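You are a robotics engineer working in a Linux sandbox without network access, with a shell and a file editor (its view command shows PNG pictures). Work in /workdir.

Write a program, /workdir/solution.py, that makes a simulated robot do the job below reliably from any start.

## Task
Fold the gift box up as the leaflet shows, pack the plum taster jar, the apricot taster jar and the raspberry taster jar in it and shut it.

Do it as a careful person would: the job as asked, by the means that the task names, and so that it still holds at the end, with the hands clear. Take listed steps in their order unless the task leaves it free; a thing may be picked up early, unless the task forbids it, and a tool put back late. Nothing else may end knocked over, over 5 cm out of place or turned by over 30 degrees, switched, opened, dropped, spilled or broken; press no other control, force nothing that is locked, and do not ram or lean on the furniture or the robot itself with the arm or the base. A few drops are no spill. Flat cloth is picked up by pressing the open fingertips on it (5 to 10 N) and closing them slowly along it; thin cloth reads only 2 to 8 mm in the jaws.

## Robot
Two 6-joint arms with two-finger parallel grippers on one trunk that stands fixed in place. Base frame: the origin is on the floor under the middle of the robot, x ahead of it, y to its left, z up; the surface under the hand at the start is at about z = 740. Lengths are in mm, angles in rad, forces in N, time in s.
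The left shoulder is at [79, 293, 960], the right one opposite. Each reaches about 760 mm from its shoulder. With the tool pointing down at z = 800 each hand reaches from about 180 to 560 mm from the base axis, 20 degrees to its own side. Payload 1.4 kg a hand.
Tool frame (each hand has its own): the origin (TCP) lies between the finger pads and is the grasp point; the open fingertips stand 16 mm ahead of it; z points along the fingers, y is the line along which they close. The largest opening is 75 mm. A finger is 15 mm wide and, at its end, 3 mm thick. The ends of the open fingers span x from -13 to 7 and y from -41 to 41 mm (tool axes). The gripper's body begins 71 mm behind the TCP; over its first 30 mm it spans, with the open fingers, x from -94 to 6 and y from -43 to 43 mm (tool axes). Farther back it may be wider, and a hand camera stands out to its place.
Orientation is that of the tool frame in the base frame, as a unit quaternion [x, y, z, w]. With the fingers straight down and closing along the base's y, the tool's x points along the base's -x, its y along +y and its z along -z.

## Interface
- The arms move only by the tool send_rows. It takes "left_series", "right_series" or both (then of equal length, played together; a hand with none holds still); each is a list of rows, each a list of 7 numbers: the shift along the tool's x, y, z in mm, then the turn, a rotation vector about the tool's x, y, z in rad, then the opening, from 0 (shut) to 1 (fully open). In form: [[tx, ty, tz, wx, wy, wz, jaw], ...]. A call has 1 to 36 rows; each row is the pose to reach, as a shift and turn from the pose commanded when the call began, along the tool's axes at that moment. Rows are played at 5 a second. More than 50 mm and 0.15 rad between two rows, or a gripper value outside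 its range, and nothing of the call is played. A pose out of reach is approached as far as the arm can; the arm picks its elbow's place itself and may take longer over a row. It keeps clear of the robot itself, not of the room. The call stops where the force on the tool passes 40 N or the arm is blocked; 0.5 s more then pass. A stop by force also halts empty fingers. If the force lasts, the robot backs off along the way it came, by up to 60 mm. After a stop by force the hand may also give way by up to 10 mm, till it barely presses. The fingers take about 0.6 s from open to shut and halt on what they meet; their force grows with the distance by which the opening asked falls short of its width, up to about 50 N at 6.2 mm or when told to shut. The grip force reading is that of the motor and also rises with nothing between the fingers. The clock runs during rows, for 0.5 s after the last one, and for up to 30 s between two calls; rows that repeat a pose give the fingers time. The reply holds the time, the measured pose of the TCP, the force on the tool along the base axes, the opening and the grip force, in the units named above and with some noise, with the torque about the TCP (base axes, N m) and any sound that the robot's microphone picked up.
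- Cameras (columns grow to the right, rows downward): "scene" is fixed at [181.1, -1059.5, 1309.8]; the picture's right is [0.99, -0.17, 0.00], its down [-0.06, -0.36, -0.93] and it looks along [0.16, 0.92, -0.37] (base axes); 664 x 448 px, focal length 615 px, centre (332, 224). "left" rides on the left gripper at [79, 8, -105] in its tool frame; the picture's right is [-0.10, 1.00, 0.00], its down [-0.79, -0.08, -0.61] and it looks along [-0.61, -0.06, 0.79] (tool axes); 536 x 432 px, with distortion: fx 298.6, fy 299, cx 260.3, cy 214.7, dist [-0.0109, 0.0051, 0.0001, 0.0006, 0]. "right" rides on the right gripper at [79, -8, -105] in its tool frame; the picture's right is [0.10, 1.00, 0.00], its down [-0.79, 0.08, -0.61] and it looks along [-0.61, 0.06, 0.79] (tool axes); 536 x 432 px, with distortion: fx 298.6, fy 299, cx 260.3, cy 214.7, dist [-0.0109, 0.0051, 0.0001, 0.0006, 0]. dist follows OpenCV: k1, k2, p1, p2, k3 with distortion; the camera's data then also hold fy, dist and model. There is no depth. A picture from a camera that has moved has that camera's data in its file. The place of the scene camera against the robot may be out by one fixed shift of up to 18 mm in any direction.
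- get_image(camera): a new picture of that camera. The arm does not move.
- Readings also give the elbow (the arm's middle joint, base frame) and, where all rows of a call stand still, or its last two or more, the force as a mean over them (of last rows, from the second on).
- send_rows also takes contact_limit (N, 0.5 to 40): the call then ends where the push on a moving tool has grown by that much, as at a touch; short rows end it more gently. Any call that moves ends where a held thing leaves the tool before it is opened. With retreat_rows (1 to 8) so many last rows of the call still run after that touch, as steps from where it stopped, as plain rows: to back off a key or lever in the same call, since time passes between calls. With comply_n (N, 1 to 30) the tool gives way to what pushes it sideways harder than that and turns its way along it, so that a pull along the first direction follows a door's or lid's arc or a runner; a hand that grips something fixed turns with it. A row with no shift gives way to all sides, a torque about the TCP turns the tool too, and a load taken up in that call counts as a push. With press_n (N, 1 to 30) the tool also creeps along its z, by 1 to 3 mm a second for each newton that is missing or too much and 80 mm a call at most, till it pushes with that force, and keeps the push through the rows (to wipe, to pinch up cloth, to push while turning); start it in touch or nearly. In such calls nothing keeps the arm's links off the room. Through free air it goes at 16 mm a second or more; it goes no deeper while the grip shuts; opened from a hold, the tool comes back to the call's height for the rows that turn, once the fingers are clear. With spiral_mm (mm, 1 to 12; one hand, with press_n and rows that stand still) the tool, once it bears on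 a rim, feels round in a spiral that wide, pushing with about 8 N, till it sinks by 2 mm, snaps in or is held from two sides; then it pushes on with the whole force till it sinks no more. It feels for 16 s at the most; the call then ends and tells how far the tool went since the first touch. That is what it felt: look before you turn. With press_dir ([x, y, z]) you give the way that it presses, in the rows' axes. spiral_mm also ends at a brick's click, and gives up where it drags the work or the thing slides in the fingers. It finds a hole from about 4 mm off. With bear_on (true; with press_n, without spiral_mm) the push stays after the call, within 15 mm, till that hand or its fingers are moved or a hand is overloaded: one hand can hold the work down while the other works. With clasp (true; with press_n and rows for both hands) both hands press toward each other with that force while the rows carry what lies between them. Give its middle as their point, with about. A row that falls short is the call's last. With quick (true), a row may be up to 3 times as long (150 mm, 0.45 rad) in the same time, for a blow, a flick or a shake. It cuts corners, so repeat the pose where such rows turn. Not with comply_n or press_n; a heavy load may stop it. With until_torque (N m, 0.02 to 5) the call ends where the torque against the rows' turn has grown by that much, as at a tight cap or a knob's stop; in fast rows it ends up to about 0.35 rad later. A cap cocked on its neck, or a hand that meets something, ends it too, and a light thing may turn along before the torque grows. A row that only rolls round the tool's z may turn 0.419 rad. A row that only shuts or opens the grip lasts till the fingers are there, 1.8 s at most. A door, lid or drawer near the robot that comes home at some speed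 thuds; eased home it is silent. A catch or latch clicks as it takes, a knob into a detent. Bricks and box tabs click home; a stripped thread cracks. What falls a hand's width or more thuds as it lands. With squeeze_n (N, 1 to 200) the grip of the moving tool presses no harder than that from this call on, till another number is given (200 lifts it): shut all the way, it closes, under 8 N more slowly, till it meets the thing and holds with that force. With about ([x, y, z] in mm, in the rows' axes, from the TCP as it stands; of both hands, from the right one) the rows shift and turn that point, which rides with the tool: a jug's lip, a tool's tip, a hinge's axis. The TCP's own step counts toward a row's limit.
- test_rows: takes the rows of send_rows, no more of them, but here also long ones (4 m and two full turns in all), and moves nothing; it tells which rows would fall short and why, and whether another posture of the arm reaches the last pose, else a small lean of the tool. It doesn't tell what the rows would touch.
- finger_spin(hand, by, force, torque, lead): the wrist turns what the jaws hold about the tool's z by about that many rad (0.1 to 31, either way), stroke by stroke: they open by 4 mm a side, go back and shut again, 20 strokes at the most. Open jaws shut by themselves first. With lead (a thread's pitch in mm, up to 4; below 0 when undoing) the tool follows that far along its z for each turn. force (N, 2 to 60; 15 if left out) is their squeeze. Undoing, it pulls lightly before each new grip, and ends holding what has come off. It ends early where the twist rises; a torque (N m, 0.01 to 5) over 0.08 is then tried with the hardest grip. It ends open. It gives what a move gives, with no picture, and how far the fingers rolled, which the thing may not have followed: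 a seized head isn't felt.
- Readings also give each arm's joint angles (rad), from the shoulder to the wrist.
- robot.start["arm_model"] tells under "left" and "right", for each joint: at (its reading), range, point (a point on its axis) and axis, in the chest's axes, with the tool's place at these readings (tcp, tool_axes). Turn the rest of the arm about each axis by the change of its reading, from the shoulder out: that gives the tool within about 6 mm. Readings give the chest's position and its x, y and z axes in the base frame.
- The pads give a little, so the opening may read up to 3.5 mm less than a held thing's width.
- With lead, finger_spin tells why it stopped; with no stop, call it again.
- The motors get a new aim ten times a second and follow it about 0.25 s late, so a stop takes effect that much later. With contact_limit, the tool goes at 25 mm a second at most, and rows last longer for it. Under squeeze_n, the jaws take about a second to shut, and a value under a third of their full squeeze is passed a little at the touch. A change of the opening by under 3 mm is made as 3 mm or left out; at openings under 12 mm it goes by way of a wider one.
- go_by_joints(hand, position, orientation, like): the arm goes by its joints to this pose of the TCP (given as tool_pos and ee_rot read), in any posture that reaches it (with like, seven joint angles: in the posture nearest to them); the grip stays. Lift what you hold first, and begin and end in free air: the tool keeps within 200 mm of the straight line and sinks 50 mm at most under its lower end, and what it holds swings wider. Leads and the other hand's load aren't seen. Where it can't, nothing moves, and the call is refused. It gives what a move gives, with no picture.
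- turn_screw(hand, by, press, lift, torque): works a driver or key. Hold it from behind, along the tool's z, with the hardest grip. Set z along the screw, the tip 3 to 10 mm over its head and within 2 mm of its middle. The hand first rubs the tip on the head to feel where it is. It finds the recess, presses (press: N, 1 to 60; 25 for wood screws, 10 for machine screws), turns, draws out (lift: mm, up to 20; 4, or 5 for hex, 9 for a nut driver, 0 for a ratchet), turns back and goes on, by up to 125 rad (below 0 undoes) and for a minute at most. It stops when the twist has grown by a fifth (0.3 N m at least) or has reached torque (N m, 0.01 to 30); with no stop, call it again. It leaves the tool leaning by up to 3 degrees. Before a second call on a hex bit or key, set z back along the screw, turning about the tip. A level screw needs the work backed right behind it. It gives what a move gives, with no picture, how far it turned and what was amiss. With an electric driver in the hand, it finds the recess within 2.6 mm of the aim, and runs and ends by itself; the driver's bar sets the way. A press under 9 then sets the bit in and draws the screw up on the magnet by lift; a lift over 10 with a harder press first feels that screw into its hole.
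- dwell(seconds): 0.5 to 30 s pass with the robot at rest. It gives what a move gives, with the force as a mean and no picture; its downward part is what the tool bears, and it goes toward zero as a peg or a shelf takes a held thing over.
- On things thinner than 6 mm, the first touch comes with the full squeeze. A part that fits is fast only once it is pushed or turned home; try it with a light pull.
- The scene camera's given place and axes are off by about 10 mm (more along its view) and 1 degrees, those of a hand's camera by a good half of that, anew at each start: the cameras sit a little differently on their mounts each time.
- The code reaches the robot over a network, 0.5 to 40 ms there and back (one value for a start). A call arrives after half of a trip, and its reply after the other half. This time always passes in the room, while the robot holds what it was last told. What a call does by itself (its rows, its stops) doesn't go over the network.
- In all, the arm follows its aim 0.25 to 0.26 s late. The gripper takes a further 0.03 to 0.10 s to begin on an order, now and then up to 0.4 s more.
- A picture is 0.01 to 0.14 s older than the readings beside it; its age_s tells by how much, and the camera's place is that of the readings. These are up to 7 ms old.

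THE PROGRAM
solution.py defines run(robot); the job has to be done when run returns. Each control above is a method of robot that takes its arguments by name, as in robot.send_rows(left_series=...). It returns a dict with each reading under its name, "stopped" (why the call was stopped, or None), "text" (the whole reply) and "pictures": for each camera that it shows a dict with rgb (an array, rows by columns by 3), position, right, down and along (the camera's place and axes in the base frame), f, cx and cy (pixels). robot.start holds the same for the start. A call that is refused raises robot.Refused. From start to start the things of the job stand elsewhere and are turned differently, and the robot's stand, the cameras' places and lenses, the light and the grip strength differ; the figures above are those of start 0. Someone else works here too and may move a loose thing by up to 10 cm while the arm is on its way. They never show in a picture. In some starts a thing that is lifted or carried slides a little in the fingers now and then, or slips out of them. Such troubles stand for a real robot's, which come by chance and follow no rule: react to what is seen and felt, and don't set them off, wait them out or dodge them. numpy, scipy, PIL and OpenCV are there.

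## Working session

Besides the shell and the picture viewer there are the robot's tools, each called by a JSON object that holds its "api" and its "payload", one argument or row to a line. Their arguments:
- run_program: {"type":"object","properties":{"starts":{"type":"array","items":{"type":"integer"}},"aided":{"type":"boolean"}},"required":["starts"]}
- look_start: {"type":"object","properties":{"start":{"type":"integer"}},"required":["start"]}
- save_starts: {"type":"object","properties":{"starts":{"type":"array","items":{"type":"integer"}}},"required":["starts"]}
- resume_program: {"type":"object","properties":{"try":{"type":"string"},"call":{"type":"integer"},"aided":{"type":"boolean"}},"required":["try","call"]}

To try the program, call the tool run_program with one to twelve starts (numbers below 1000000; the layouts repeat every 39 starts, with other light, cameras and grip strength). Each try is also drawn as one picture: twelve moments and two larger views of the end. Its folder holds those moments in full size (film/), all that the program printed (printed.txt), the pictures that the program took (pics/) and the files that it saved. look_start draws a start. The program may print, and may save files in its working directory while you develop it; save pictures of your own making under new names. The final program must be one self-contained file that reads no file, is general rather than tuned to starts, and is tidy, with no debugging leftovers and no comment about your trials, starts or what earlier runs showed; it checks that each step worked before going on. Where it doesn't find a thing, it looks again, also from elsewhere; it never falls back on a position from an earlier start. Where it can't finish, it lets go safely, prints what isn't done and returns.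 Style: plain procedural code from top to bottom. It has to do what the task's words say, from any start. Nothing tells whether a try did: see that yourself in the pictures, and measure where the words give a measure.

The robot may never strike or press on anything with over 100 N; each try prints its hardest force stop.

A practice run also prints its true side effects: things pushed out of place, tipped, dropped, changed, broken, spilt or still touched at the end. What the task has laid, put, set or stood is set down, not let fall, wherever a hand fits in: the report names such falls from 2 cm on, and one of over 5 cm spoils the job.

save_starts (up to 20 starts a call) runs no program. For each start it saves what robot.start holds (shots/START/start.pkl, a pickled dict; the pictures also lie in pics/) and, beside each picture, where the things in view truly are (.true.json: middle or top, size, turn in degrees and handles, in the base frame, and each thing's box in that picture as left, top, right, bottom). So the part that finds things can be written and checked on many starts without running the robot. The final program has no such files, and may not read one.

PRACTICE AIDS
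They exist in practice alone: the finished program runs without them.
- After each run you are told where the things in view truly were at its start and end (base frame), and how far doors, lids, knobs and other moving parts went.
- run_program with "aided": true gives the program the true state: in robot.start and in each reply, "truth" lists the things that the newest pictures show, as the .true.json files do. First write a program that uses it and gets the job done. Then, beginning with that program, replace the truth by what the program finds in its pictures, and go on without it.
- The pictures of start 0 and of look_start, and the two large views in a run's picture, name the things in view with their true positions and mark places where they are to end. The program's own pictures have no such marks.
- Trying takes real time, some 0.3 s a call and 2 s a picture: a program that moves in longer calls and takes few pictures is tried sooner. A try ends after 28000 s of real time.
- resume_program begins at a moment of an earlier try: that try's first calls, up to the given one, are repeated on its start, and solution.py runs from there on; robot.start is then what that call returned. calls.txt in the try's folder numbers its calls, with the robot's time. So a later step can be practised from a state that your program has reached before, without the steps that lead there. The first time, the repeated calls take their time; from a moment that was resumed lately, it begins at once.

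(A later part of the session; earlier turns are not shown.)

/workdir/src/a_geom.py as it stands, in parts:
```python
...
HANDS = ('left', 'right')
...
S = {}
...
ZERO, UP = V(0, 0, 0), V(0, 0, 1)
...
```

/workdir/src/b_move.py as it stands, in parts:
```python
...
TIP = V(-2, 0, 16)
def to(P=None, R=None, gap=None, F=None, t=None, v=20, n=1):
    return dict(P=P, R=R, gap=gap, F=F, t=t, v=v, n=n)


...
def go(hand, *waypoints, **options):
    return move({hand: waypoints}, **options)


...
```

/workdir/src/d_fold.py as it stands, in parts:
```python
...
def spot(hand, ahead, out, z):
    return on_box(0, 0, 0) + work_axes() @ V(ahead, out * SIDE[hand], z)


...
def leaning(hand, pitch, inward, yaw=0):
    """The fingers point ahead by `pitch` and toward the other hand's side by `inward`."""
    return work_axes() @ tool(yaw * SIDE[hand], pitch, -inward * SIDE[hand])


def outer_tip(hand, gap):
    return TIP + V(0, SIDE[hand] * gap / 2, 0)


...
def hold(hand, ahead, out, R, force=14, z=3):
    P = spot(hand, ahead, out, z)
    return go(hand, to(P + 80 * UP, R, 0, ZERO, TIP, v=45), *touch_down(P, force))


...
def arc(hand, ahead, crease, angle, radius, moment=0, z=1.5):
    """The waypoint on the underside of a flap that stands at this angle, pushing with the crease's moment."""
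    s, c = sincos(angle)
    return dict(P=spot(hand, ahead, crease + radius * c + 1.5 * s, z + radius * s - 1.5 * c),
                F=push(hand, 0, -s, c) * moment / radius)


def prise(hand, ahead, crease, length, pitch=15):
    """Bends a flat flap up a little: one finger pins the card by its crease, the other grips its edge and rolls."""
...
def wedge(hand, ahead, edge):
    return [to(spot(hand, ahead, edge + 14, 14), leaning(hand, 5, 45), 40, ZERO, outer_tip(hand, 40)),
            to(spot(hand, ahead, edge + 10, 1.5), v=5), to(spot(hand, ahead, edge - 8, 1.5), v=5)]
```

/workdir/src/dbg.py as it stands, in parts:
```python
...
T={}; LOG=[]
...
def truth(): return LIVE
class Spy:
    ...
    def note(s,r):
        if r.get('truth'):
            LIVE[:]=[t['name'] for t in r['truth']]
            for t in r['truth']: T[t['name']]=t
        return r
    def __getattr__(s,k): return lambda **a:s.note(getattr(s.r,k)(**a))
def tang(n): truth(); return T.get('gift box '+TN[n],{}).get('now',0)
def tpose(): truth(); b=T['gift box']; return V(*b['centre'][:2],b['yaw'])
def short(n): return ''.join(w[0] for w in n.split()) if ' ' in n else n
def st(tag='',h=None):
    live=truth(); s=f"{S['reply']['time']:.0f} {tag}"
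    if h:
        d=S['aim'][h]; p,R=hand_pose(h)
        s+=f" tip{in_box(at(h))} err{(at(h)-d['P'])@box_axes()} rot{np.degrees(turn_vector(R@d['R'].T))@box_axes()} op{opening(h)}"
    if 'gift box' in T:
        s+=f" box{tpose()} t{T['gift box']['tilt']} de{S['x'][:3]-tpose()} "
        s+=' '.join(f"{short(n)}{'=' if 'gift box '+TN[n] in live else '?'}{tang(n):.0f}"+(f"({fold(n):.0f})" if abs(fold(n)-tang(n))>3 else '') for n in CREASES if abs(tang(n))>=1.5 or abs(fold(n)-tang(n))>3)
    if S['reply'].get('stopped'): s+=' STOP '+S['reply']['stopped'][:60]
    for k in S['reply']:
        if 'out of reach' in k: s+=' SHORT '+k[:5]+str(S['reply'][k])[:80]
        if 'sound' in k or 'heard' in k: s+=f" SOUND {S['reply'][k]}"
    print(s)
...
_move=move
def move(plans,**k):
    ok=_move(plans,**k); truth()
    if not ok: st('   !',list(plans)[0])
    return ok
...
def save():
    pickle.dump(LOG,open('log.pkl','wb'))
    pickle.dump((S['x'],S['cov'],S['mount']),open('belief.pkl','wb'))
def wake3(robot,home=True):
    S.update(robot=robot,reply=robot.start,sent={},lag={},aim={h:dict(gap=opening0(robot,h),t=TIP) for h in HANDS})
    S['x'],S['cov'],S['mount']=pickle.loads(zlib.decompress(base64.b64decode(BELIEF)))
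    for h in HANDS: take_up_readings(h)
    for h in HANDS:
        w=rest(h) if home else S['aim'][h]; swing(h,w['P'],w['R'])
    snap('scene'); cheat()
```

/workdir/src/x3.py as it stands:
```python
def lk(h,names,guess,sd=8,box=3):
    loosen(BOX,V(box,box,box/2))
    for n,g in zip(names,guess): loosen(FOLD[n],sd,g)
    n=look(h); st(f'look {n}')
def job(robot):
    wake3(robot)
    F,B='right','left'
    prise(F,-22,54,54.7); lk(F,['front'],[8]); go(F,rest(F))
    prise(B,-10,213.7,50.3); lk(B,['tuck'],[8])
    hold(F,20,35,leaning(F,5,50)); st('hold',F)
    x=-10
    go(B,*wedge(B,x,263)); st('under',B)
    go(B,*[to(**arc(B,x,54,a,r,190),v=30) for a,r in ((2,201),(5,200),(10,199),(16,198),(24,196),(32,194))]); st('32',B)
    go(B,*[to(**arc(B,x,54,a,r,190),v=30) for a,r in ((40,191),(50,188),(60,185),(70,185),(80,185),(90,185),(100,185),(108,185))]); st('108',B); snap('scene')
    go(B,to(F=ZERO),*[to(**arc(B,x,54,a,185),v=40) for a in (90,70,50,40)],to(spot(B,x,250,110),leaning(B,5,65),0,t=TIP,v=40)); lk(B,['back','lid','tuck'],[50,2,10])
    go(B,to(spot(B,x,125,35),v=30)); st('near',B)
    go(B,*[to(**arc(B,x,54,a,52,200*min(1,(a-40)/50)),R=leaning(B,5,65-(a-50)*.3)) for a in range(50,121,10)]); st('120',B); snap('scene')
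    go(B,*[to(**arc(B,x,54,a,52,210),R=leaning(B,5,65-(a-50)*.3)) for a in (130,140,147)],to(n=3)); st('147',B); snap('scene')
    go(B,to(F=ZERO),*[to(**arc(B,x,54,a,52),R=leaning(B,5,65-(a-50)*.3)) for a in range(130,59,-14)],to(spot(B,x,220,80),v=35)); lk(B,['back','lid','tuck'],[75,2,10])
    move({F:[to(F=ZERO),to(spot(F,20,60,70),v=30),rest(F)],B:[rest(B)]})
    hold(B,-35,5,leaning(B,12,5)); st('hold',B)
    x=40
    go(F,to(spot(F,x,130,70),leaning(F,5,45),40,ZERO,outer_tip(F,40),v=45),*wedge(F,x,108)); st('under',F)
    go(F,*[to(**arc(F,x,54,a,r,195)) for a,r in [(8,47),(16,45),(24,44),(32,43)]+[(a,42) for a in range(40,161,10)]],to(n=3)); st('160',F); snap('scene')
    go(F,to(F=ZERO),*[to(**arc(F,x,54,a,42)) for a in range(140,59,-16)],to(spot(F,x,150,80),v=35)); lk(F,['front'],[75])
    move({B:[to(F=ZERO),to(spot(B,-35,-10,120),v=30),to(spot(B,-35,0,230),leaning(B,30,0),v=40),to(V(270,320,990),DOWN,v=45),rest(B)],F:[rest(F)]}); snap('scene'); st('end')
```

```bash
cd /workdir && python3 - <<'E'
s=open('src/x3.py').read()
s=s.replace("prise(F,-22,54,54.7)","prise(F,20,54,54.7,10)")
s=s.replace("hold(B,-35,5,leaning(B,12,5))","hold(B,-40,0,leaning(B,30,8,30))")
s=s.replace("""    x=40
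    go(F,to(spot(F,x,130,70),leaning(F,5,45),40,ZERO,outer_tip(F,40),v=45),*wedge(F,x,108)); st('under',F)
    go(F,*[to(**arc(F,x,54,a,r,195)) for a,r in [(8,47),(16,45),(24,44),(32,43)]+[(a,42) for a in range(40,161,10)]],to(n=3))""","""    x=22
    go(F,to(spot(F,x,130,70),leaning(F,5,45),40,ZERO,outer_tip(F,40),v=45),*wedge(F,x,108)); st('under',F)
    go(F,*[to(**arc(F,x,54,a,r,195),R=leaning(F,0,min(57,45+a/6)),gap=g,t=outer_tip(F,g)) for a,r in [(8,47),(16,45),(24,44),(32,43)]+[(a,42) for a in range(40,161,10)] for g in [max(20,40-a/4)]],to(n=3))""")
s=s.replace("to(spot(B,-35,-10,120),v=30),to(spot(B,-35,0,230),leaning(B,30,0),v=40)","to(spot(B,-60,-10,120),v=30),to(spot(B,-35,0,230),leaning(B,30,0),v=40)")
open('src/x3.py','w').write(s)
E
./mk2 d_fold dbg bel x3 && python3 dry2.py 10 388 -59 -5 2>&1 | tail -30; cat dry2.py
```

```text
   !! [('job', 739), ('hold', 592), ('<lambda>', 642)] {'left body': -2.43} 
   !! [('job', 741), ('<lambda>', 642)] {'left body': -2.43} 
   !! [('job', 742), ('<lambda>', 642)] {'left body': -2.43} 
   !! [('job', 743), ('<lambda>', 642)] {'left body': -2.43} 
   !! [('job', 744), ('<lambda>', 642)] {'left body': 5.15} 
time 81
"""dry run of solution.py: checks reach and self collision of every row. args: START [x y yaw]"""
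import sys,pickle,json,numpy as np,traceback,os
G={}; exec(compile(open('/workdir/solution.py').read(),'solution.py','exec'),G)
H={}
for f in ['base','arm','geo']: exec(open(f'/workdir/dev/{f}.py').read(),H)
from scipy.spatial.transform import Rotation as Rot
s=int(sys.argv[1]); st=pickle.load(open(f'/workdir/shots/{s}/start.pkl','rb')); T={}
for c in ['scene','left','right']:
    for t in json.load(open(f'/workdir/shots/{s}/pics/000_{c}.true.json'))['things']: T[t['name']]=t
if len(sys.argv)>2: T['gift box'].update(centre=[float(sys.argv[2]),float(sys.argv[3]),741],yaw=float(sys.argv[4]))
st['truth']=list(T.values())
class Rb:
    Refused=Exception
    def __init__(s):
        s.start=st; s.t=0; s.usedes=False; s.c={h:[np.array(st[h+'_tool_pos'],float),Rot.from_quat(st[h+'_ee_rot']).as_matrix(),1] for h in ('left','right')}
    def rep(s):
        r=dict(st); r['stopped']=None; r['time']=s.t
        for h,(p,R,j) in s.c.items():
            d=G['S'].get('aim',{}).get(h)
            if d and s.usedes: p,R=d['P']-d['R']@d['t'],d['R']
            r[h+'_tool_pos']=p; r[h+'_ee_rot']=Rot.from_matrix(R).as_quat(); r[h+'_opening']=75*j
        return r
    def check(s,w):
        for h,(p,R,j) in s.c.items():
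            m=H['margin'](h,p,R); 
            if m<w.get(h+' lim',9):
                w[h+' lim']=m
                if m>-1: q=H['ik'](h,p,R); w['_'+h]=np.round(q,2)
            if m==-1: return
            w[h+' body']=min(w.get(h+' body',999),H['bodygap'](h,p,R,j))
        g,k=H['armgap'](s.c['left'],s.c['right'])
        if g<w.get('gap',999): w['gap']=g; w['_pair']=tuple(map(int,k))
    def tell(s,w):
        bad={k:round(float(v),2) for k,v in w.items() if k[0]!='_' and v<(.1 if 'lim' in k else 15)}
        if bad: print('   !!',[(f.name,f.lineno) for f in traceback.extract_stack() if f.filename=='solution.py' and f.name not in('run','move','go')][:3],bad,w.get('_pair') if 'gap' in bad else '',*[w.get('_'+h,'').__repr__() for h in s.c if h+' lim' in bad])
    def send_rows(s,left_series=None,right_series=None,**k):
        c0={h:list(v) for h,v in s.c.items()}; w={}; n=len(left_series or right_series); s.t+=n/5+.5
        for i in range(n):
            for h,a in (('left',left_series),('right',right_series)):
                if a: p,R,_=c0[h]; s.c[h]=[p+R@a[i][:3],R@Rot.from_rotvec(a[i][3:6]).as_matrix(),a[i][6]]
            s.check(w)
        s.tell(w); s.usedes=True; return s.rep()
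    def go_by_joints(s,hand,position,orientation,**k):
        s.c[hand][:2]=[np.array(position),Rot.from_quat(orientation).as_matrix()]; w={}; s.check(w); s.tell(w); s.usedes=False; s.t+=2; return s.rep()
    def get_image(s,camera): return s.rep()
    def dwell(s,seconds): s.t+=seconds; return s.rep()
G['S']['dry']=1; G['st']=lambda *a,**k:None
os.chdir('/tmp'); r=Rb(); G['run'](r); np.set_printoptions(precision=2); print('time',round(r.t))
```

```bash
cd /workdir && sed -i 's/hold(B,-40,0,leaning(B,30,8,30))/hold(B,-20,0,leaning(B,26,8,30))/; s/    x=22/    x=45/' src/x3.py && ./mk2 d_fold dbg bel x3 && python3 dry2.py 10 388 -59 -5 2>&1 | tail -30
```

```text
time 81
```

{"api": "resume_program", "payload": {
  "try": "021_start10",
  "call": 33,
  "aided": true
}}

```text
start 10: the program ran to its end; ended at 152 s after 43 calls; force stops 1, the hardest at 40 N; side effects: gift box flap is still touched; gift box left back ear is still touched; picture: runs/030_start10/film.png
truly, at the start (base frame, mm): gift box middle [369.0, -13.0, 741.0], turned -93.0 degrees; plum taster jar middle [291.0, 211.0, 758.0], turned 40.0 degrees; gift box inside top [373.0, -13.0, 743.0], turned -93.0 degrees; apricot taster jar middle [475.0, 266.0, 758.0], turned 54.0 degrees; raspberry taster jar middle [398.0, -356.0, 758.0], turned 122.0 degrees; gift box right wall top middle [360.0, -169.0, 741.0], turned to 0.0 degrees (shut 90.0, open 0.0); gift box right inner wall middle [358.0, -199.0, 741.0], turned to 0.0 degrees (shut 90.0, open 0.0); gift box left inner wall middle [381.0, 174.0, 741.0], turned to 0.0 degrees (shut 90.0, open 0.0); gift box right outer wall middle [362.0, -138.0, 741.0], turned to -0.0 degrees (shut 90.0, open 0.0); gift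 box left wall top middle [379.0, 144.0, 741.0], turned to 0.0 degrees (shut 90.0, open 0.0); gift box left outer wall middle [377.0, 113.0, 741.0], turned to -0.0 degrees (shut 90.0, open 0.0); gift box right front ear middle [282.0, -126.0, 741.0], turned to -0.0 degrees (shut 90.0, open 0.0); gift box left front ear middle [297.0, 111.0, 741.0], turned to -0.0 degrees (shut 90.0, open 0.0); gift box right back ear middle [442.0, -136.0, 741.0], turned to 0.0 degrees (shut 90.0, open 0.0); gift box left back ear middle [457.0, 101.0, 741.0], turned to 0.0 degrees (shut 90.0, open 0.0); gift box right lid wing middle [525.0, -129.0, 741.0], turned to 0.0 degrees (shut 90.0, open 0.0)
truly, at the end (base frame, mm): gift box middle [303.0, 166.0, 759.0], turned 2.0 degrees; gift box inside top [303.0, 170.0, 761.0], turned 2.0 degrees; raspberry taster jar middle [398.0, -356.0, 758.0], turned 122.0 degrees; gift box tuck flap middle [313.0, 319.0, 915.0], turned to 37.2 degrees (shut 90.0, open 0.0); gift box lid middle [308.0, 287.0, 850.0], turned to 1.3 degrees (shut 90.0, open 0.0); gift box left lid wing middle [201.0, 283.0, 861.0], turned to 1.4 degrees (shut 90.0, open 0.0); gift box right lid wing middle [414.0, 291.0, 841.0], turned to 0.2 degrees (shut 90.0, open 0.0); gift box back wall middle [304.0, 237.0, 788.0], turned to 43.8 degrees (shut 90.0, open 0.0); gift box left back ear middle [186.0, 230.0, 799.0], turned to 6.0 degrees (shut 90.0, open 0.0); gift box right back ear middle [422.0, 240.0, 776.0], turned to -0.1 degrees (shut 90.0, open 0.0); gift box left outer wall middle [178.0, 163.0, 765.0], turned to -12.7 degrees (shut 90.0, open 0.0); gift box right outer wall middle [429.0, 170.0, 749.0], turned to 3.1 degrees (shut 90.0, open 0.0);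 gift box left wall top middle [148.0, 163.0, 761.0], turned to -1.4 degrees (shut 90.0, open 0.0); gift box right wall top middle [460.0, 171.0, 748.0], turned to 1.2 degrees (shut 90.0, open 0.0); gift box front wall middle [306.0, 85.0, 754.0], turned to 11.2 degrees (shut 90.0, open 0.0); gift box right inner wall middle [490.0, 172.0, 749.0], turned to 1.3 degrees (shut 90.0, open 0.0)
truly, parts that move: gift box right wall top turns from 90 (shut) to 0 (open) degrees: 0 at the start, 0 to 1.2 on the way, 1.2 at the end; gift box right inner wall turns from 90 (shut) to 0 (open) degrees: 0 at the start, 0 to 1.3 on the way, 1.3 at the end; gift box left inner wall turns from 90 (shut) to 0 (open) degrees: 0 at the start, -1 to 1.4 on the way, 1.3 at the end; gift box right outer wall turns from 90 (shut) to 0 (open) degrees: -0 at the start, -0 to 3.1 on the way, 3.1 at the end; gift box left wall top turns from 90 (shut) to 0 (open) degrees: 0 at the start, -1.4 to 1.3 on the way, -1.4 at the end; gift box left outer wall turns from 90 (shut) to 0 (open) degrees: -0 at the start, -12.7 to 1.3 on the way, -12.7 at the end; gift box right front ear turns from 90 (shut) to 0 (open) degrees: -0 at the start, -0 to 0.1 on the way, 0.1 at the end; gift box left front ear turns from 90 (shut) to 0 (open) degrees: -0 at the start, -0 to 0.2 on the way, 0.2 at the end
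t0 de[ 0.9 -3.5  0.2] front?11
97 rolled tip[-13.7 205.5   0.6] err[-3.7 -0.2  0.6] rot[-0.5  1.   0.1] op55.3 box[387. -59.  -5.] t0 de[ 0.9 -3.5  0.2] front?11 tuck=39(-0)
102 look 138 box[387. -59.  -5.] t0 de[ 0.8 -0.1  0.5] front=11 tuck=14
107 hold tip[ 17.9 -34.6  -2.7] err[-2.1  0.4 -2.7] rot[-0.6  1.1 -0.1] op0.0 box[387. -59.  -5.] t0 de[ 0.8 -0.1  0.5] front=11 tuck=14
110 under tip[ -8.1 261.5   2.6] err[1.9 6.5 1.1] rot[0.7 0.  0.8] op41.7 box[387. -59.  -5.] t0 de[ 0.8 -0.1  0.5] front=11 tuck=14
111 32 tip[-10.9 223.8 101.1] err[-0.9  4.5 -2. ] rot[0.9 0.3 0.3] op38.9 box[387. -59.  -5.] t2 de[ 0.8 -0.1  0.5] front=11 back=14(-0) lid=13(-0) tuck=20(13)
115 108 tip[-11.3  -3.8 178.1] err[-1.3 -2.1  0.2] rot[-0.5 -0.2 -0.1] op38.8 box[387. -59.  -5.] t0 de[ 0.8 -0.1  0.5] front=11 back=98(-0) lid=10(-0) tuck=20(13)
117 look 0 box[384. -52.  -6.] t7 de[ 3.8 -7.1  1.5] front=11 back=22(50) lid=-3(2) tuck=0(10)
119    ! tip[ -1.8 222.8  81.6] err[0. 0. 0.] rot[0. 0. 0.] op2.0 box[389. -74.  -6.] t2 de[-1.2 14.9  1.5] front=11 back=27(50) lid=-2(2) tuck=5(10) STOP stopped in row 4 (left hand): the force on the tool passed i
119 near tip[ -1.8 222.8  81.6] err[0. 0. 0.] rot[0. 0. 0.] op2.0 box[389. -74.  -6.] t2 de[-1.2 14.9  1.5] front=11 back=27(50) lid=-2(2) tuck=5(10) STOP stopped in row 4 (left hand): the force on the tool passed i
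122 120 tip[-3.3 33.2 41.3] err[ 6.7  3.9 -6. ] rot[ 2.2 -1.8  0.8] op2.0 box[ 376. -255.   -6.] t34 de[ 11.8 195.9   1.5] front=11 back=34(50) lid=6(2) tuck=43(10) ro=2
124 147 tip[-1.1  7.3 34.4] err[ 8.9 -3.9  3.3] rot[-0.8 -1.7  0.2] op2.0 box[ 376. -279.   -6.] t35 de[ 11.8 219.9   1.5] front=11 back=34(50) lid=2 tuck=52(10)
127 look 7 box[379. -79.  -7.] t2 de[ 1.4 17.7  3.5] front=11 back=26(66) lid=-4(2) tuck=9
135 hold tip[ -9.6 -22.1  27.6] err[ 10.4 -22.1  27.6] rot[-5.6 -1.3  0.7] op2.0 box[ 480. -280.   26.] t40 de[-99.6 218.7 -29.5] front=11 back=39(66) tuck=62(10)
139 under tip[  45.  -109.4    2.7] err[ 0.  -9.4  1.2] rot[-2.   1.  -1.4] op40.0 box[ 480. -280.   26.] t40 de[-99.6 218.7 -29.5] front=11 back=39(66) tuck=61(10)
144 160 tip[ 37.6 -22.8   5.5] err[ -7.4  -7.8 -11.8] rot[-3.   2.  -0.5] op20.1 box[ 480. -281.   26.] t40 de[-99.6 219.7 -29.5] front=11 back=39(66) tuck=60(10)
147 look 1 box[ 480. -281.   26.] t40 de[-98.1 218.6 -30.2] front=11(75) back=39(66) tuck=60(10) lw=2
152 end box[303. 166.   2.] t9 de[  78.9 -228.4   -6.2] front=11(75) back=44(66) tuck=37(10) lbe=6(0) lo=-13(0) ro=3
```

View /workdir/runs/030_start10/film.png

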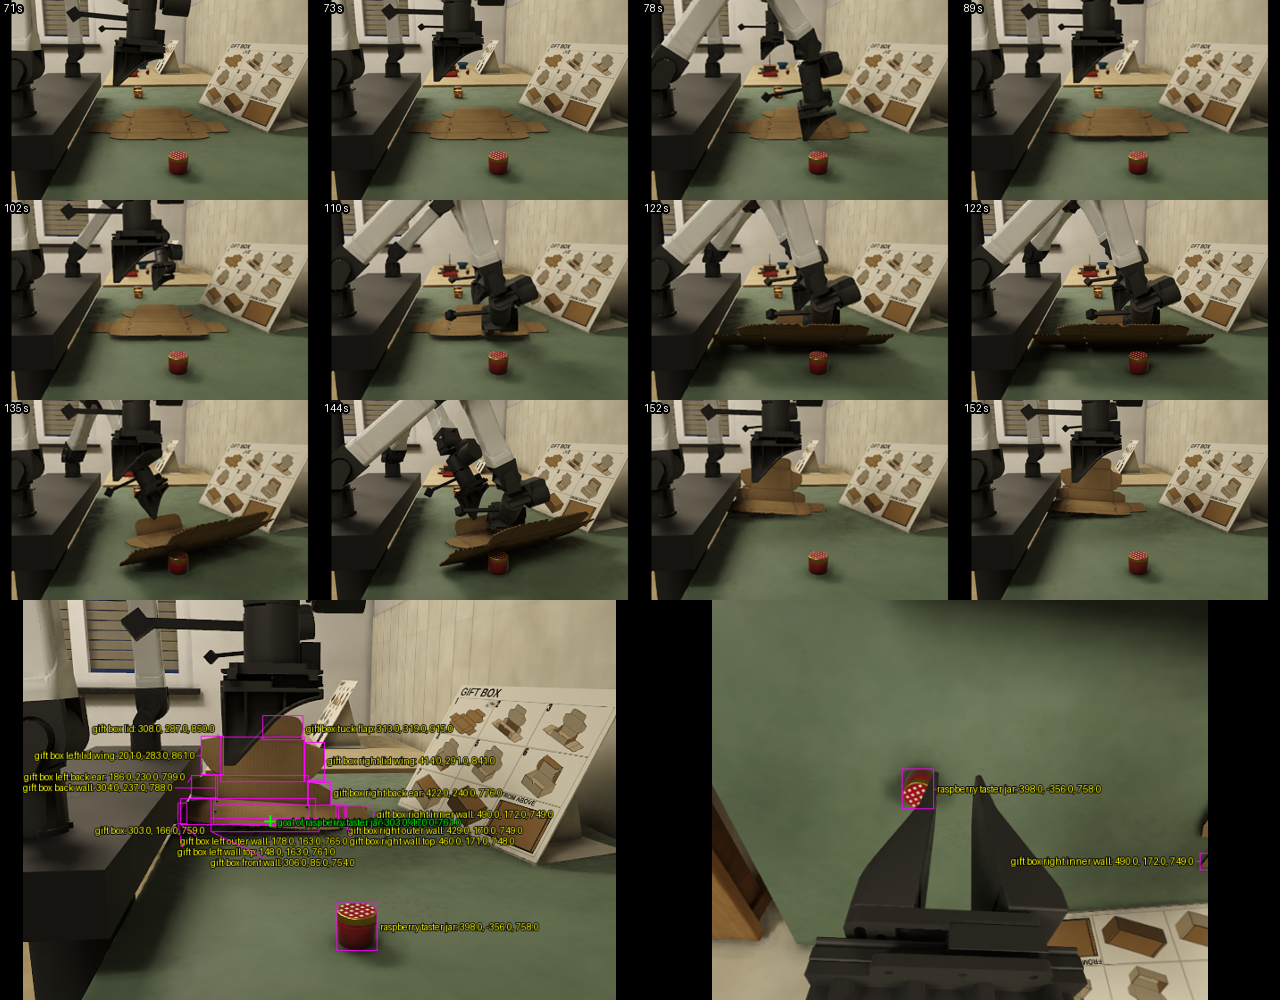

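```bash
cd /workdir && head -c 1800 runs/030_start10/printed.txt; ls runs/030_start10 runs/030_start10/pics runs/030_start10/film
```

```text
78 down tip[ 12.6 -49.6  -3.9] err[-7.4 -3.6 -3.9] rot[-2.4  0.7  0.6] op73.4 box[388. -59.  -5.] t0 de[-0.4  0.   0.4] 
80 shut tip[ 13.  -52.4  -3.2] err[-7.  -6.4 -3.2] rot[-2.4  1.5  0.5] op60.0 box[387. -63.  -5.] t0 de[0.6 4.  0.4] 
81 rolled tip[ 16.3 -47.1  -1.8] err[-3.7 -1.1 -1.8] rot[ 0.6  1.5 -0.8] op57.3 box[387. -63.  -5.] t0 de[0.6 4.  0.4] front=35(-0)
87 look 141 box[387. -63.  -5.] t0 de[0.4 0.8 0.3] front=11
94 down tip[-16.4 208.4  -1.1] err[-6.4  2.7 -1.1] rot[ 2.4  0.7 -0.3] op68.3 box[387. -63.  -5.] t0 de[0.9 0.5 0.2] front?11
96 shut tip[-15.9 211.8  -0.5] err[-5.9  6.1 -0.5] rot[ 2.2  1.5 -0.2] op58.5 box[387. -59.  -5.] t0 de[ 0.9 -3.5  0.2] front?11
97 rolled tip[-13.7 205.5   0.6] err[-3.7 -0.2  0.6] rot[-0.5  1.   0.1] op55.3 box[387. -59.  -5.] t0 de[ 0.9 -3.5  0.2] front?11 tuck=39(-0)
102 look 138 box[387. -59.  -5.] t0 de[ 0.8 -0.1  0.5] front=11 tuck=14
107 hold tip[ 17.9 -34.6  -2.7] err[-2.1  0.4 -2.7] rot[-0.6  1.1 -0.1] op0.0 box[387. -59.  -5.] t0 de[ 0.8 -0.1  0.5] front=11 tuck=14
110 under tip[ -8.1 261.5   2.6] err[1.9 6.5 1.1] rot[0.7 0.  0.8] op41.7 box[387. -59.  -5.] t0 de[ 0.8 -0.1  0.5] front=11 tuck=14
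111 32 tip[-10.9 223.8 101.1] err[-0.9  4.5 -2. ] rot[0.9 0.3 0.3] op38.9 box[387. -59.  -5.] t2 de[ 0.8 -0.1  0.5] front=11 back=14(-0) lid=13(-0) tuck=20(13)
115 108 tip[-11.3  -3.8 178.1] err[-1.3 -2.1  0.2] rot[-0.5 -0.2 -0.1] op38.8 box[387. -59.  -5.] t0 de[ 0.8 -0.1  0.5] front=11 back=98(-0) lid=10(-0) tuck=20(13)
117 look 0 box[384. -52.  -6.] t7 de[ 3.8 -7.1  1.5] front=11 back=22(50) lid=-3(2) tuck=0(10)
119    ! tip[ -1.8 222.8  81.6] err[0. 0. 0.] rot[0. 0. 0.] op2.0 box[389. -74.  -6.] t2 de[-1.2 14.9  1.5] front=11 back=27(50) lid=-2(2) tuck=5(10) STOP stopped in row 4 (left hand): the force on the tool pasruns/030_start10:
belief.pkl
calls.txt
film
film.png
log.pkl
pics
printed.txt
solution.py
v001.jpg
v002.jpg
v003.jpg
v004.jpg
v005.jpg
v006.jpg
v007.jpg

runs/030_start10/film:
00_71s.png
01_73s.png
02_78s.png
03_89s.png
04_102s.png
05_110s.png
06_122s.png
07_122s.png
08_135s.png
09_144s.png
10_152s.png
11_152s.png

runs/030_start10/pics:
046_scene.json
046_scene.png
049_scene.json
049_scene.png
051_right.json
051_right.png
059_right.json
059_right.png
063_left.json
063_left.png
071_left.json
071_left.png
077_scene.json
077_scene.png
079_left.json
079_left.png
083_scene.json
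083_scene.png
085_scene.json
085_scene.png
087_left.json
087_left.png
094_scene.json
094_scene.png
096_right.json
096_right.png
099_scene.json
099_scene.png
```

```bash
cd /workdir && python3 -c "
import cv2,numpy as np
a=cv2.imread('runs/030_start10/pics/077_scene.png'); b=cv2.imread('runs/030_start10/pics/079_left.png')
a=cv2.resize(a[60:400,80:560],None,fx=432/340,fy=432/340)
cv2.imwrite('/tmp/a.jpg',np.clip(np.hstack([a,b])*1.5,0,255))"; sed -n 70,84p runs/030_start10/calls.txt
```

```text
70 139.1 s send_rows
71 143.8 s send_rows
72 143.8 s get_image
73 146.6 s send_rows
74 146.6 s get_image
75 152.4 s send_rows
76 152.4 s get_image[ WARN:0@0.039] global loadsave.cpp:1063 imwrite_ Unsupported depth image for selected encoder is fallbacked to CV_8U.
```

View /tmp/a.jpg

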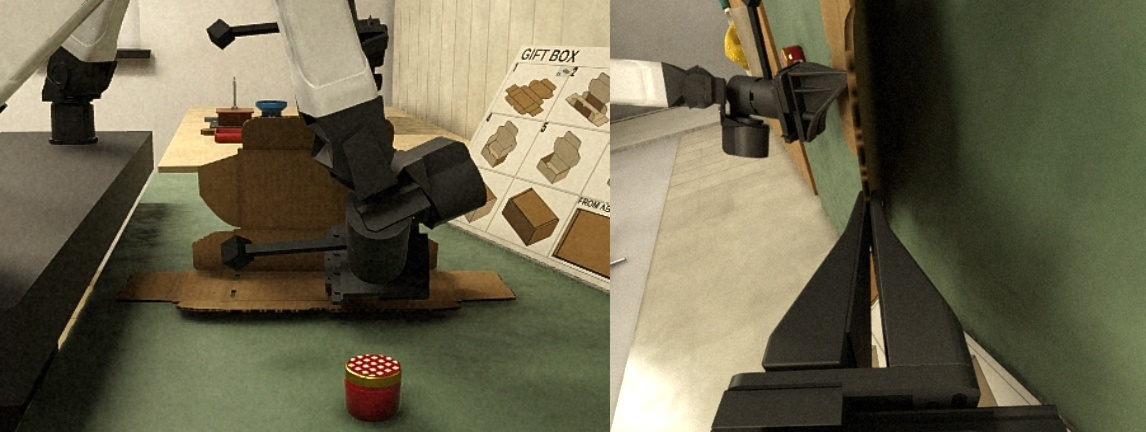

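```bash
cd /workdir && sed -n 52,64p runs/030_start10/calls.txt; cat belief.sh; ./belief.sh 030 >/dev/null; python3 - <<'E'
import pickle
L=pickle.load(open('/workdir/runs/030_start10/log.pkl','rb'))
print([(l['time'],l['view']['camera']) for l in L])
E
./belief.sh 028; cat dev/opt.py
```

```text
52 102.4 s send_rows
53 102.4 s get_image
54 107.1 s send_rows
55 109.6 s send_rows
56 111.3 s send_rows
57 114.6 s send_rows
58 114.7 s get_image
59 117.4 s send_rows
60 117.4 s get_image
61 118.8 s send_rows
62 122.3 s send_rows
63 122.3 s get_image
64 124.0 s send_rows
#!/bin/bash
# dev only: inline the belief of a run
python3 - "$1" <<'P'
import sys,pickle,base64,zlib,os,glob
d=glob.glob(f'/workdir/runs/{sys.argv[1]}_*')[0]
open('/workdir/src/bel.py','w').write("BELIEF=%r\n"%base64.b64encode(zlib.compress(open(d+'/belief.pkl','rb').read())))
P
[(75.5, 'right'), (86.7, 'right'), (91.3, 'left'), (102.4, 'left'), (117.4, 'left'), (127.2, 'left'), (146.6, 'right')]
"""static two-hand checks. import via exec"""
import numpy as np,pickle,itertools
G={}
for f in ['a_geom','b_move','d_fold']: exec(open(f'/workdir/src/{f}.py').read(),G)
H={}
for f in ['base','arm','geo']: exec(open(f'/workdir/dev/{f}.py').read(),H)
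globals().update({k:v for k,v in G.items() if not k.startswith('__')}); first_belief()
def cmd(h,P,R,F=ZERO,t=TIP,gap=0,**k):
    q=step_joints(h,dict(P=P,R=R,t=t)); m0=min((q-Q_MIN).min(),(Q_MAX-q).min())
    qc=q+jacobian(h,q,P).T@F/1000/STIFFNESS; m=min(m0,(qc-Q_MIN).min(),(Q_MAX-qc).min())
    return m,(*chain(h,np.clip(qc,Q_MIN,Q_MAX))[:2],gap/75)
def one(h,*a,**k):
    m,c=cmd(h,*a,**k); return m,H['bodygap'](h,*c),c
def two(cl,cr): return H['armgap'](cl,cr)[0]
```

```bash
cd /workdir && python3 - <<'E'
s=open('src/dbg.py').read()
s=s.replace("    def __getattr__(s,k): return lambda **a:s.note(getattr(s.r,k)(**a))",
"""    def __getattr__(s,k):
        def f(**a):
            N[0]+=1; return s.note(getattr(s.r,k)(**a))
        return f
N=[0]; STATES={}
def mark():
    if 'dry' not in S and 'aim' in S: STATES[N[0]]=pickle.dumps(({k:v for k,v in S.items() if k not in('robot','reply')},T,N[0]))""")
s=s.replace('''s=f"{S['reply']['time']:.0f} {tag}"''','''s=f"#{N[0]} {tag}"''')
s=s.replace("    ok=_move(plans,**k); truth()","    mark(); ok=_move(plans,**k); truth()")
s=s.replace("""    pickle.dump((S['x'],S['cov'],S['mount']),open('belief.pkl','wb'))""","""    pickle.dump((S['x'],S['cov'],S['mount']),open('belief.pkl','wb')); mark(); pickle.dump(STATES,open('states.pkl','wb'))""")
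s+='''
_snap=snap
def snap(c): mark(); return _snap(c)
def wake4(robot):
    s,t,N[0]=pickle.loads(zlib.decompress(base64.b64decode(STATE)))
    S.update(s,robot=robot,reply=robot.start); T.update(t)
    if 'dry' in S: robot.r.c={h:[*S['sent'][h],S['aim'][h]['gap']/75] for h in HANDS}
'''
open('src/dbg.py','w').write(s)
E
cat > state.sh <<'E'
#!/bin/bash
# dev only: inline the state of run $1 after call $2
python3 - "$1" "$2" <<'P'
import sys,pickle,base64,zlib,os,glob
d=glob.glob(f'/workdir/runs/{sys.argv[1]}_*')[0]
open('/workdir/src/sta.py','w').write("STATE=%r\n"%base64.b64encode(zlib.compress(pickle.load(open(d+'/states.pkl','rb'))[int(sys.argv[2])])))
P
E
chmod +x state.sh
python3 - <<'E'
s=open('/workdir/src/x3.py').read()
s=s.replace("    wake3(robot)\n","    N[0]=33; wake3(robot)\n")
s=s.replace("""    go(B,to(F=ZERO),*[to(**arc(B,x,54,a,185),v=40) for a in (90,70,50,40)],to(spot(B,x,250,110),leaning(B,5,65),0,t=TIP,v=40)); lk(B,['back','lid','tuck'],[50,2,10])
    go(B,to(spot(B,x,125,35),v=30)); st('near',B)""","""    go(B,to(F=ZERO),*[to(**arc(B,x,54,a,r),v=40) for a,r in ((95,187),(80,190),(65,195),(60,225),(58,260))],to(spot(B,x,290,160),v=40),to(spot(B,x,270,100),leaning(B,5,65),0,t=TIP,v=40)); lk(B,['back','lid','tuck'],[50,2,14])
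    go(B,to(spot(B,x,125,35),v=30)); st('near',B)""")
open('/workdir/src/x3.py','w').write(s)
E
./mk2 d_fold dbg bel x3 && python3 dry2.py 10 388 -59 -5 2>&1 | tail -30
```

```text
time 82
```

{"api": "resume_program", "payload": {
  "try": "021_start10",
  "call": 33,
  "aided": true
}}

```text
start 10: the program ran to its end; ended at 150 s after 43 calls; force stops 1, the hardest at 40 N; side effects: none; picture: runs/031_start10/film.png
truly, at the start (base frame, mm): gift box middle [369.0, -13.0, 741.0], turned -93.0 degrees; plum taster jar middle [291.0, 211.0, 758.0], turned 40.0 degrees; gift box inside top [373.0, -13.0, 743.0], turned -93.0 degrees; apricot taster jar middle [475.0, 266.0, 758.0], turned 54.0 degrees; raspberry taster jar middle [398.0, -356.0, 758.0], turned 122.0 degrees; gift box right wall top middle [360.0, -169.0, 741.0], turned to 0.0 degrees (shut 90.0, open 0.0); gift box right inner wall middle [358.0, -199.0, 741.0], turned to 0.0 degrees (shut 90.0, open 0.0); gift box left inner wall middle [381.0, 174.0, 741.0], turned to 0.0 degrees (shut 90.0, open 0.0); gift box right outer wall middle [362.0, -138.0, 741.0], turned to -0.0 degrees (shut 90.0, open 0.0); gift box left wall top middle [379.0, 144.0, 741.0], turned to 0.0 degrees (shut 90.0, open 0.0); gift box left outer wall middle [377.0, 113.0, 741.0], turned to -0.0 degrees (shut 90.0, open 0.0); gift box right front ear middle [282.0, -126.0, 741.0], turned to -0.0 degrees (shut 90.0, open 0.0); gift box left front ear middle [297.0, 111.0, 741.0], turned to -0.0 degrees (shut 90.0, open 0.0); gift box right back ear middle [442.0, -136.0, 741.0], turned to 0.0 degrees (shut 90.0, open 0.0); gift box left back ear middle [457.0, 101.0, 741.0], turned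 to 0.0 degrees (shut 90.0, open 0.0); gift box right lid wing middle [525.0, -129.0, 741.0], turned to 0.0 degrees (shut 90.0, open 0.0)
truly, at the end (base frame, mm): gift box middle [452.0, -123.0, 741.0], turned 29.0 degrees; gift box inside top [450.0, -120.0, 743.0], turned 29.0 degrees; raspberry taster jar middle [398.0, -356.0, 758.0], turned 122.0 degrees; gift box left inner wall middle [287.0, -213.0, 742.0], turned to -0.1 degrees (shut 90.0, open 0.0); gift box left front ear middle [386.0, -250.0, 747.0], turned to 0.1 degrees (shut 90.0, open 0.0); gift box left wall top middle [314.0, -198.0, 742.0], turned to -0.1 degrees (shut 90.0, open 0.0); gift box left lid wing middle [315.0, -96.0, 844.0], turned to 0.2 degrees (shut 90.0, open 0.0); gift box left outer wall middle [341.0, -183.0, 742.0], turned to 0.2 degrees (shut 90.0, open 0.0); gift box left back ear middle [317.0, -124.0, 766.0], turned to -0.8 degrees (shut 90.0, open 0.0); gift box tuck flap middle [400.0, -29.0, 916.0], turned to 14.7 degrees (shut 90.0, open 0.0); gift box front wall middle [490.0, -194.0, 747.0], turned to 11.3 degrees (shut 90.0, open 0.0); gift box lid middle [409.0, -45.0, 843.0], turned to 1.3 degrees (shut 90.0, open 0.0); gift box back wall middle [421.0, -68.0, 768.0], turned to 70.2 degrees (shut 90.0, open 0.0); gift box right lid wing middle [503.0, 7.0, 844.0], turned to 0.2 degrees (shut 90.0, open 0.0); gift box right front ear middle [594.0, -137.0, 747.0], turned to 0.1 degrees (shut 90.0, open 0.0); gift box right back ear middle [526.0, -11.0, 766.0], turned to -0.8 degrees (shut 90.0, open 0.0)
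truly, parts that move: gift box right wall top turns from 90 (shut) to 0 (open) degrees: 0 at the start, 0 to 0.7 on the way, 0.6 at the end; gift box right inner wall turns from 90 (shut) to 0 (open) degrees: 0 at the start, 0 to 0 on the way, -0 at the end; gift box left inner wall turns from 90 (shut) to 0 (open) degrees: 0 at the start, -0.1 to 0 on the way, -0.1 at the end; gift box right outer wall turns from 90 (shut) to 0 (open) degrees: -0 at the start, -0 to 0.6 on the way, -0 at the end; gift box left wall top turns from 90 (shut) to 0 (open) degrees: 0 at the start, -0.1 to 0 on the way, -0.1 at the end; gift box left outer wall turns from 90 (shut) to 0 (open) degrees: -0 at the start, -0 to 0.7 on the way, 0.2 at the end; gift box right front ear turns from 90 (shut) to 0 (open) degrees: -0 at the start, -0 to 0.1 on the way, 0.1 at the end; gift box left front ear turns from 90 (shut) to 0 (open) degrees: -0 at the start, -0 to 0.1 on the way, 0.1 at the end
7  6.  -0.9] rot[ 2.3  1.4 -0.3] op58.5 box[387. -59.  -5.] t0 de[ 0.9 -3.6  0.2] front?11
#50 rolled tip[-13.7 205.7   0.6] err[-3.7 -0.   0.6] rot[-0.8  1.   0. ] op55.3 box[387. -59.  -5.] t0 de[ 0.9 -3.6  0.2] front?11 tuck=38(-0)
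#53 look 135 box[387. -59.  -5.] t0 de[ 0.6 -0.1  0.5] front=11 tuck=13
#54 hold tip[ 18.6 -34.4  -2.7] err[-1.4  0.6 -2.7] rot[-0.5  1.3 -0.3] op0.0 box[387. -59.  -5.] t0 de[ 0.6 -0.1  0.5] front=11 tuck=13
#55 under tip[ -8.8 257.3   2.3] err[1.2 2.3 0.8] rot[ 0.6 -0.   0.1] op40.5 box[387. -59.  -5.] t0 de[ 0.6 -0.1  0.5] front=11 tuck=13
#56 32 tip[-11.1 223.8 100.9] err[-1.1  4.4 -2.1] rot[0.8 0.4 0.4] op40.6 box[387. -59.  -5.] t3 de[ 0.6 -0.1  0.5] front=11 back=14(-0) lid=12(-0) tuck=20(13)
#57 108 tip[-11.   -3.7 178.8] err[-1.  -2.   0.9] rot[-0.6 -0.4  0. ] op40.5 box[387. -59.  -5.] t0 de[ 0.6 -0.1  0.5] front=11 back=98(-0) lid=10(-0) tuck=19(13)
#60 look 9 box[387. -59.  -5.] t0 de[1.9 0.4 0.5] front=11 back=43(54) tuck=16
#61 near tip[-11.3 124.8  35.7] err[-1.3 -0.2  0.7] rot[-0.2  0.2  0.1] op0.0 box[387. -59.  -5.] t0 de[1.9 0.4 0.5] front=11 back=43(54) tuck=16
#62 120 tip[-12.   28.1  48.3] err[-2.  -1.2  1. ] rot[-0.4 -0.1 -0.7] op0.0 box[387. -59.  -5.] t0 de[1.9 0.4 0.5] front=11 back=120(54) tuck=16
#64 147 tip[-12.5  13.6  36.4] err[-2.5  2.4  5.3] rot[-0.2  0.9 -0.2] op0.0 box[387. -59.  -5.] t0 de[1.9 0.4 0.5] front=11 back=138(54) tuck=16 lbe=-8(0) rbe=-8(-0)
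#67 look 19 box[387. -59.  -5.] t0 de[1.3 0.7 0.9] front=11 back=70 tuck=16(10) lbe?-8(0)
#69    ! tip[-19.7  -7.8  71.8] err[0. 0. 0.] rot[0. 0. 0.] op0.0 box[ 446. -143.   15.] t0 de[-57.7  84.7 -19.1] front?11 back=78(70) lid=2 tuck=15(10) STOP stopped in row 12 (left hand): the force on the tool passed 
#69 hold tip[-19.7  -7.8  71.8] err[0. 0. 0.] rot[0. 0. 0.] op0.0 box[ 446. -143.   15.] t0 de[-57.7  84.7 -19.1] front?11 back=78(70) lid=2 tuck=15(10) STOP stopped in row 12 (left hand): the force on the tool passed 
#70 under tip[  46.2 -100.2    3.8] err[ 1.2 -0.2  2.3] rot[ 0.2  0.1 -0.3] op40.0 box[ 447. -134.   17.] t0 de[-58.7  75.7 -21.1] front=11 back=80(70) lid=2 tuck=15(10)
#71 160 tip[ 37.7 -19.4   3.4] err[ -7.3  -4.4 -13.9] rot[-2.6  1.1 -0.1] op19.9 box[ 450. -117.   25.] t0 de[-61.7  58.7 -29.1] front=11 back=80(70) lid=3 tuck=15(10)
#74 look 16 box[ 451. -118.   26.] t0 de[-51.2  56.8 -27.6] front=11(80) back=80(71) lid=2 tuck=15(10)
#76 end box[ 452. -123.   29.] t0 de[-52.2  61.8 -30.6] front=11(80) back=70 tuck=15(10)
```

```bash
cd /workdir && cat dev/geo.py; python3 -c "
import pickle,numpy as np
np.set_printoptions(precision=0,suppress=True,linewidth=200)
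s=pickle.load(open('dev/spheres.pkl','rb')); print(type(s)); 
for k,v in (s.items() if isinstance(s,dict) else enumerate(s)): print(k, np.array(v).shape if hasattr(v,'__len__') else v)
" | head -20; python3 -c "
import pickle
s=pickle.load(open('/workdir/shots/0/start.pkl','rb')); m=s['arm_model']; print(m.keys()); print({k:(str(v)[:300]) for k,v in m['left'].items()} if isinstance(m['left'],dict) else str(m['left'])[:500])"
```

```text
_fi,_js,_X=pickle.load(open('/workdir/dev/spheres.pkl','rb'))
def balls(h,p,R,j):
    q=ik(h,p,R); _,_,pts,_=chain(h,q)
    R3=_rz(q[0])@_ry(q[1]+q[2]-np.pi/2); R4=R3@_ry(q[3]-np.pi/2); R5=R4@_rx(q[4])
    o=np.array([pts[3],pts[4],pts[4],p])[_fi]; A=np.array([R3,R4,R5,R])[_fi]
    c=_X[:,:3].copy(); c[:,1]+=37.5*j*_js; c[:,1]*=np.where(_js==0,SIDE[h],1)
    return o+np.einsum('sij,sj->si',A,c)
def armgap(l,r):
    a,b=balls('left',*l),balls('right',*r)
    d=np.linalg.norm(a[:,None]-b[None],axis=-1)-_X[:,3][:,None]-_X[:,3][None]
    return d.min(),np.unravel_index(d.argmin(),d.shape)
def bodygap(h,p,R,j):
    c=balls(h,p,R,j); dx=c[:,0]-157; dz=np.maximum(c[:,2]-872,779-c[:,2])
    return (np.where((dx>0)|(dz>0),np.hypot(np.maximum(dx,0),np.maximum(dz,0)),np.maximum(dx,dz))-_X[:,3]).min()
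<class 'tuple'>
0 (25,)
1 (25,)
2 (25, 4)
dict_keys(['left', 'right'])
{'at': '[0.35011, 0.33144, 0.0, 1.54287, 1.26205, 1.5776, 0.34854]', 'range': '[[-2.58309, 3.01942], [-1.53589, 2.05949], [0.0, 0.0], [0.03491, 3.05433], [-1.53589, 1.53589], [0.03491, 3.10669], [-2.05949, 2.05949]]', 'point': '[[60.0, 300.0, -40.9], [78.8, 293.1, 0.0], [78.8, 293.1, 0.0], [159.5, 263.6, 249.6], [395.9, 177.3, 233.7], [433.4, 163.6, 159.9], [396.5, 177.3, 124.4]]', 'axis': '[[0.0, 0.0, -1.0], [0.3431, 0.9393, 0.0], [0.0, 0.0, 0.0], [0.3431, 0.9393, 0.0], [0.3431, 0.9393, 0.0], [0.9393, -0.3431, 0.0052], [-0.0072, -0.0045, 1.0]]', 'slides': '[False, False, False, False, False, False, False]', 'tcp': '[353.5, 178.0, -6.9]', 'tool_axes': '[[-1.0, 0.0016, -0.0072], [0.0016, 1.0, 0.0046], [0.0072, 0.0045, -1.0]]'}
```

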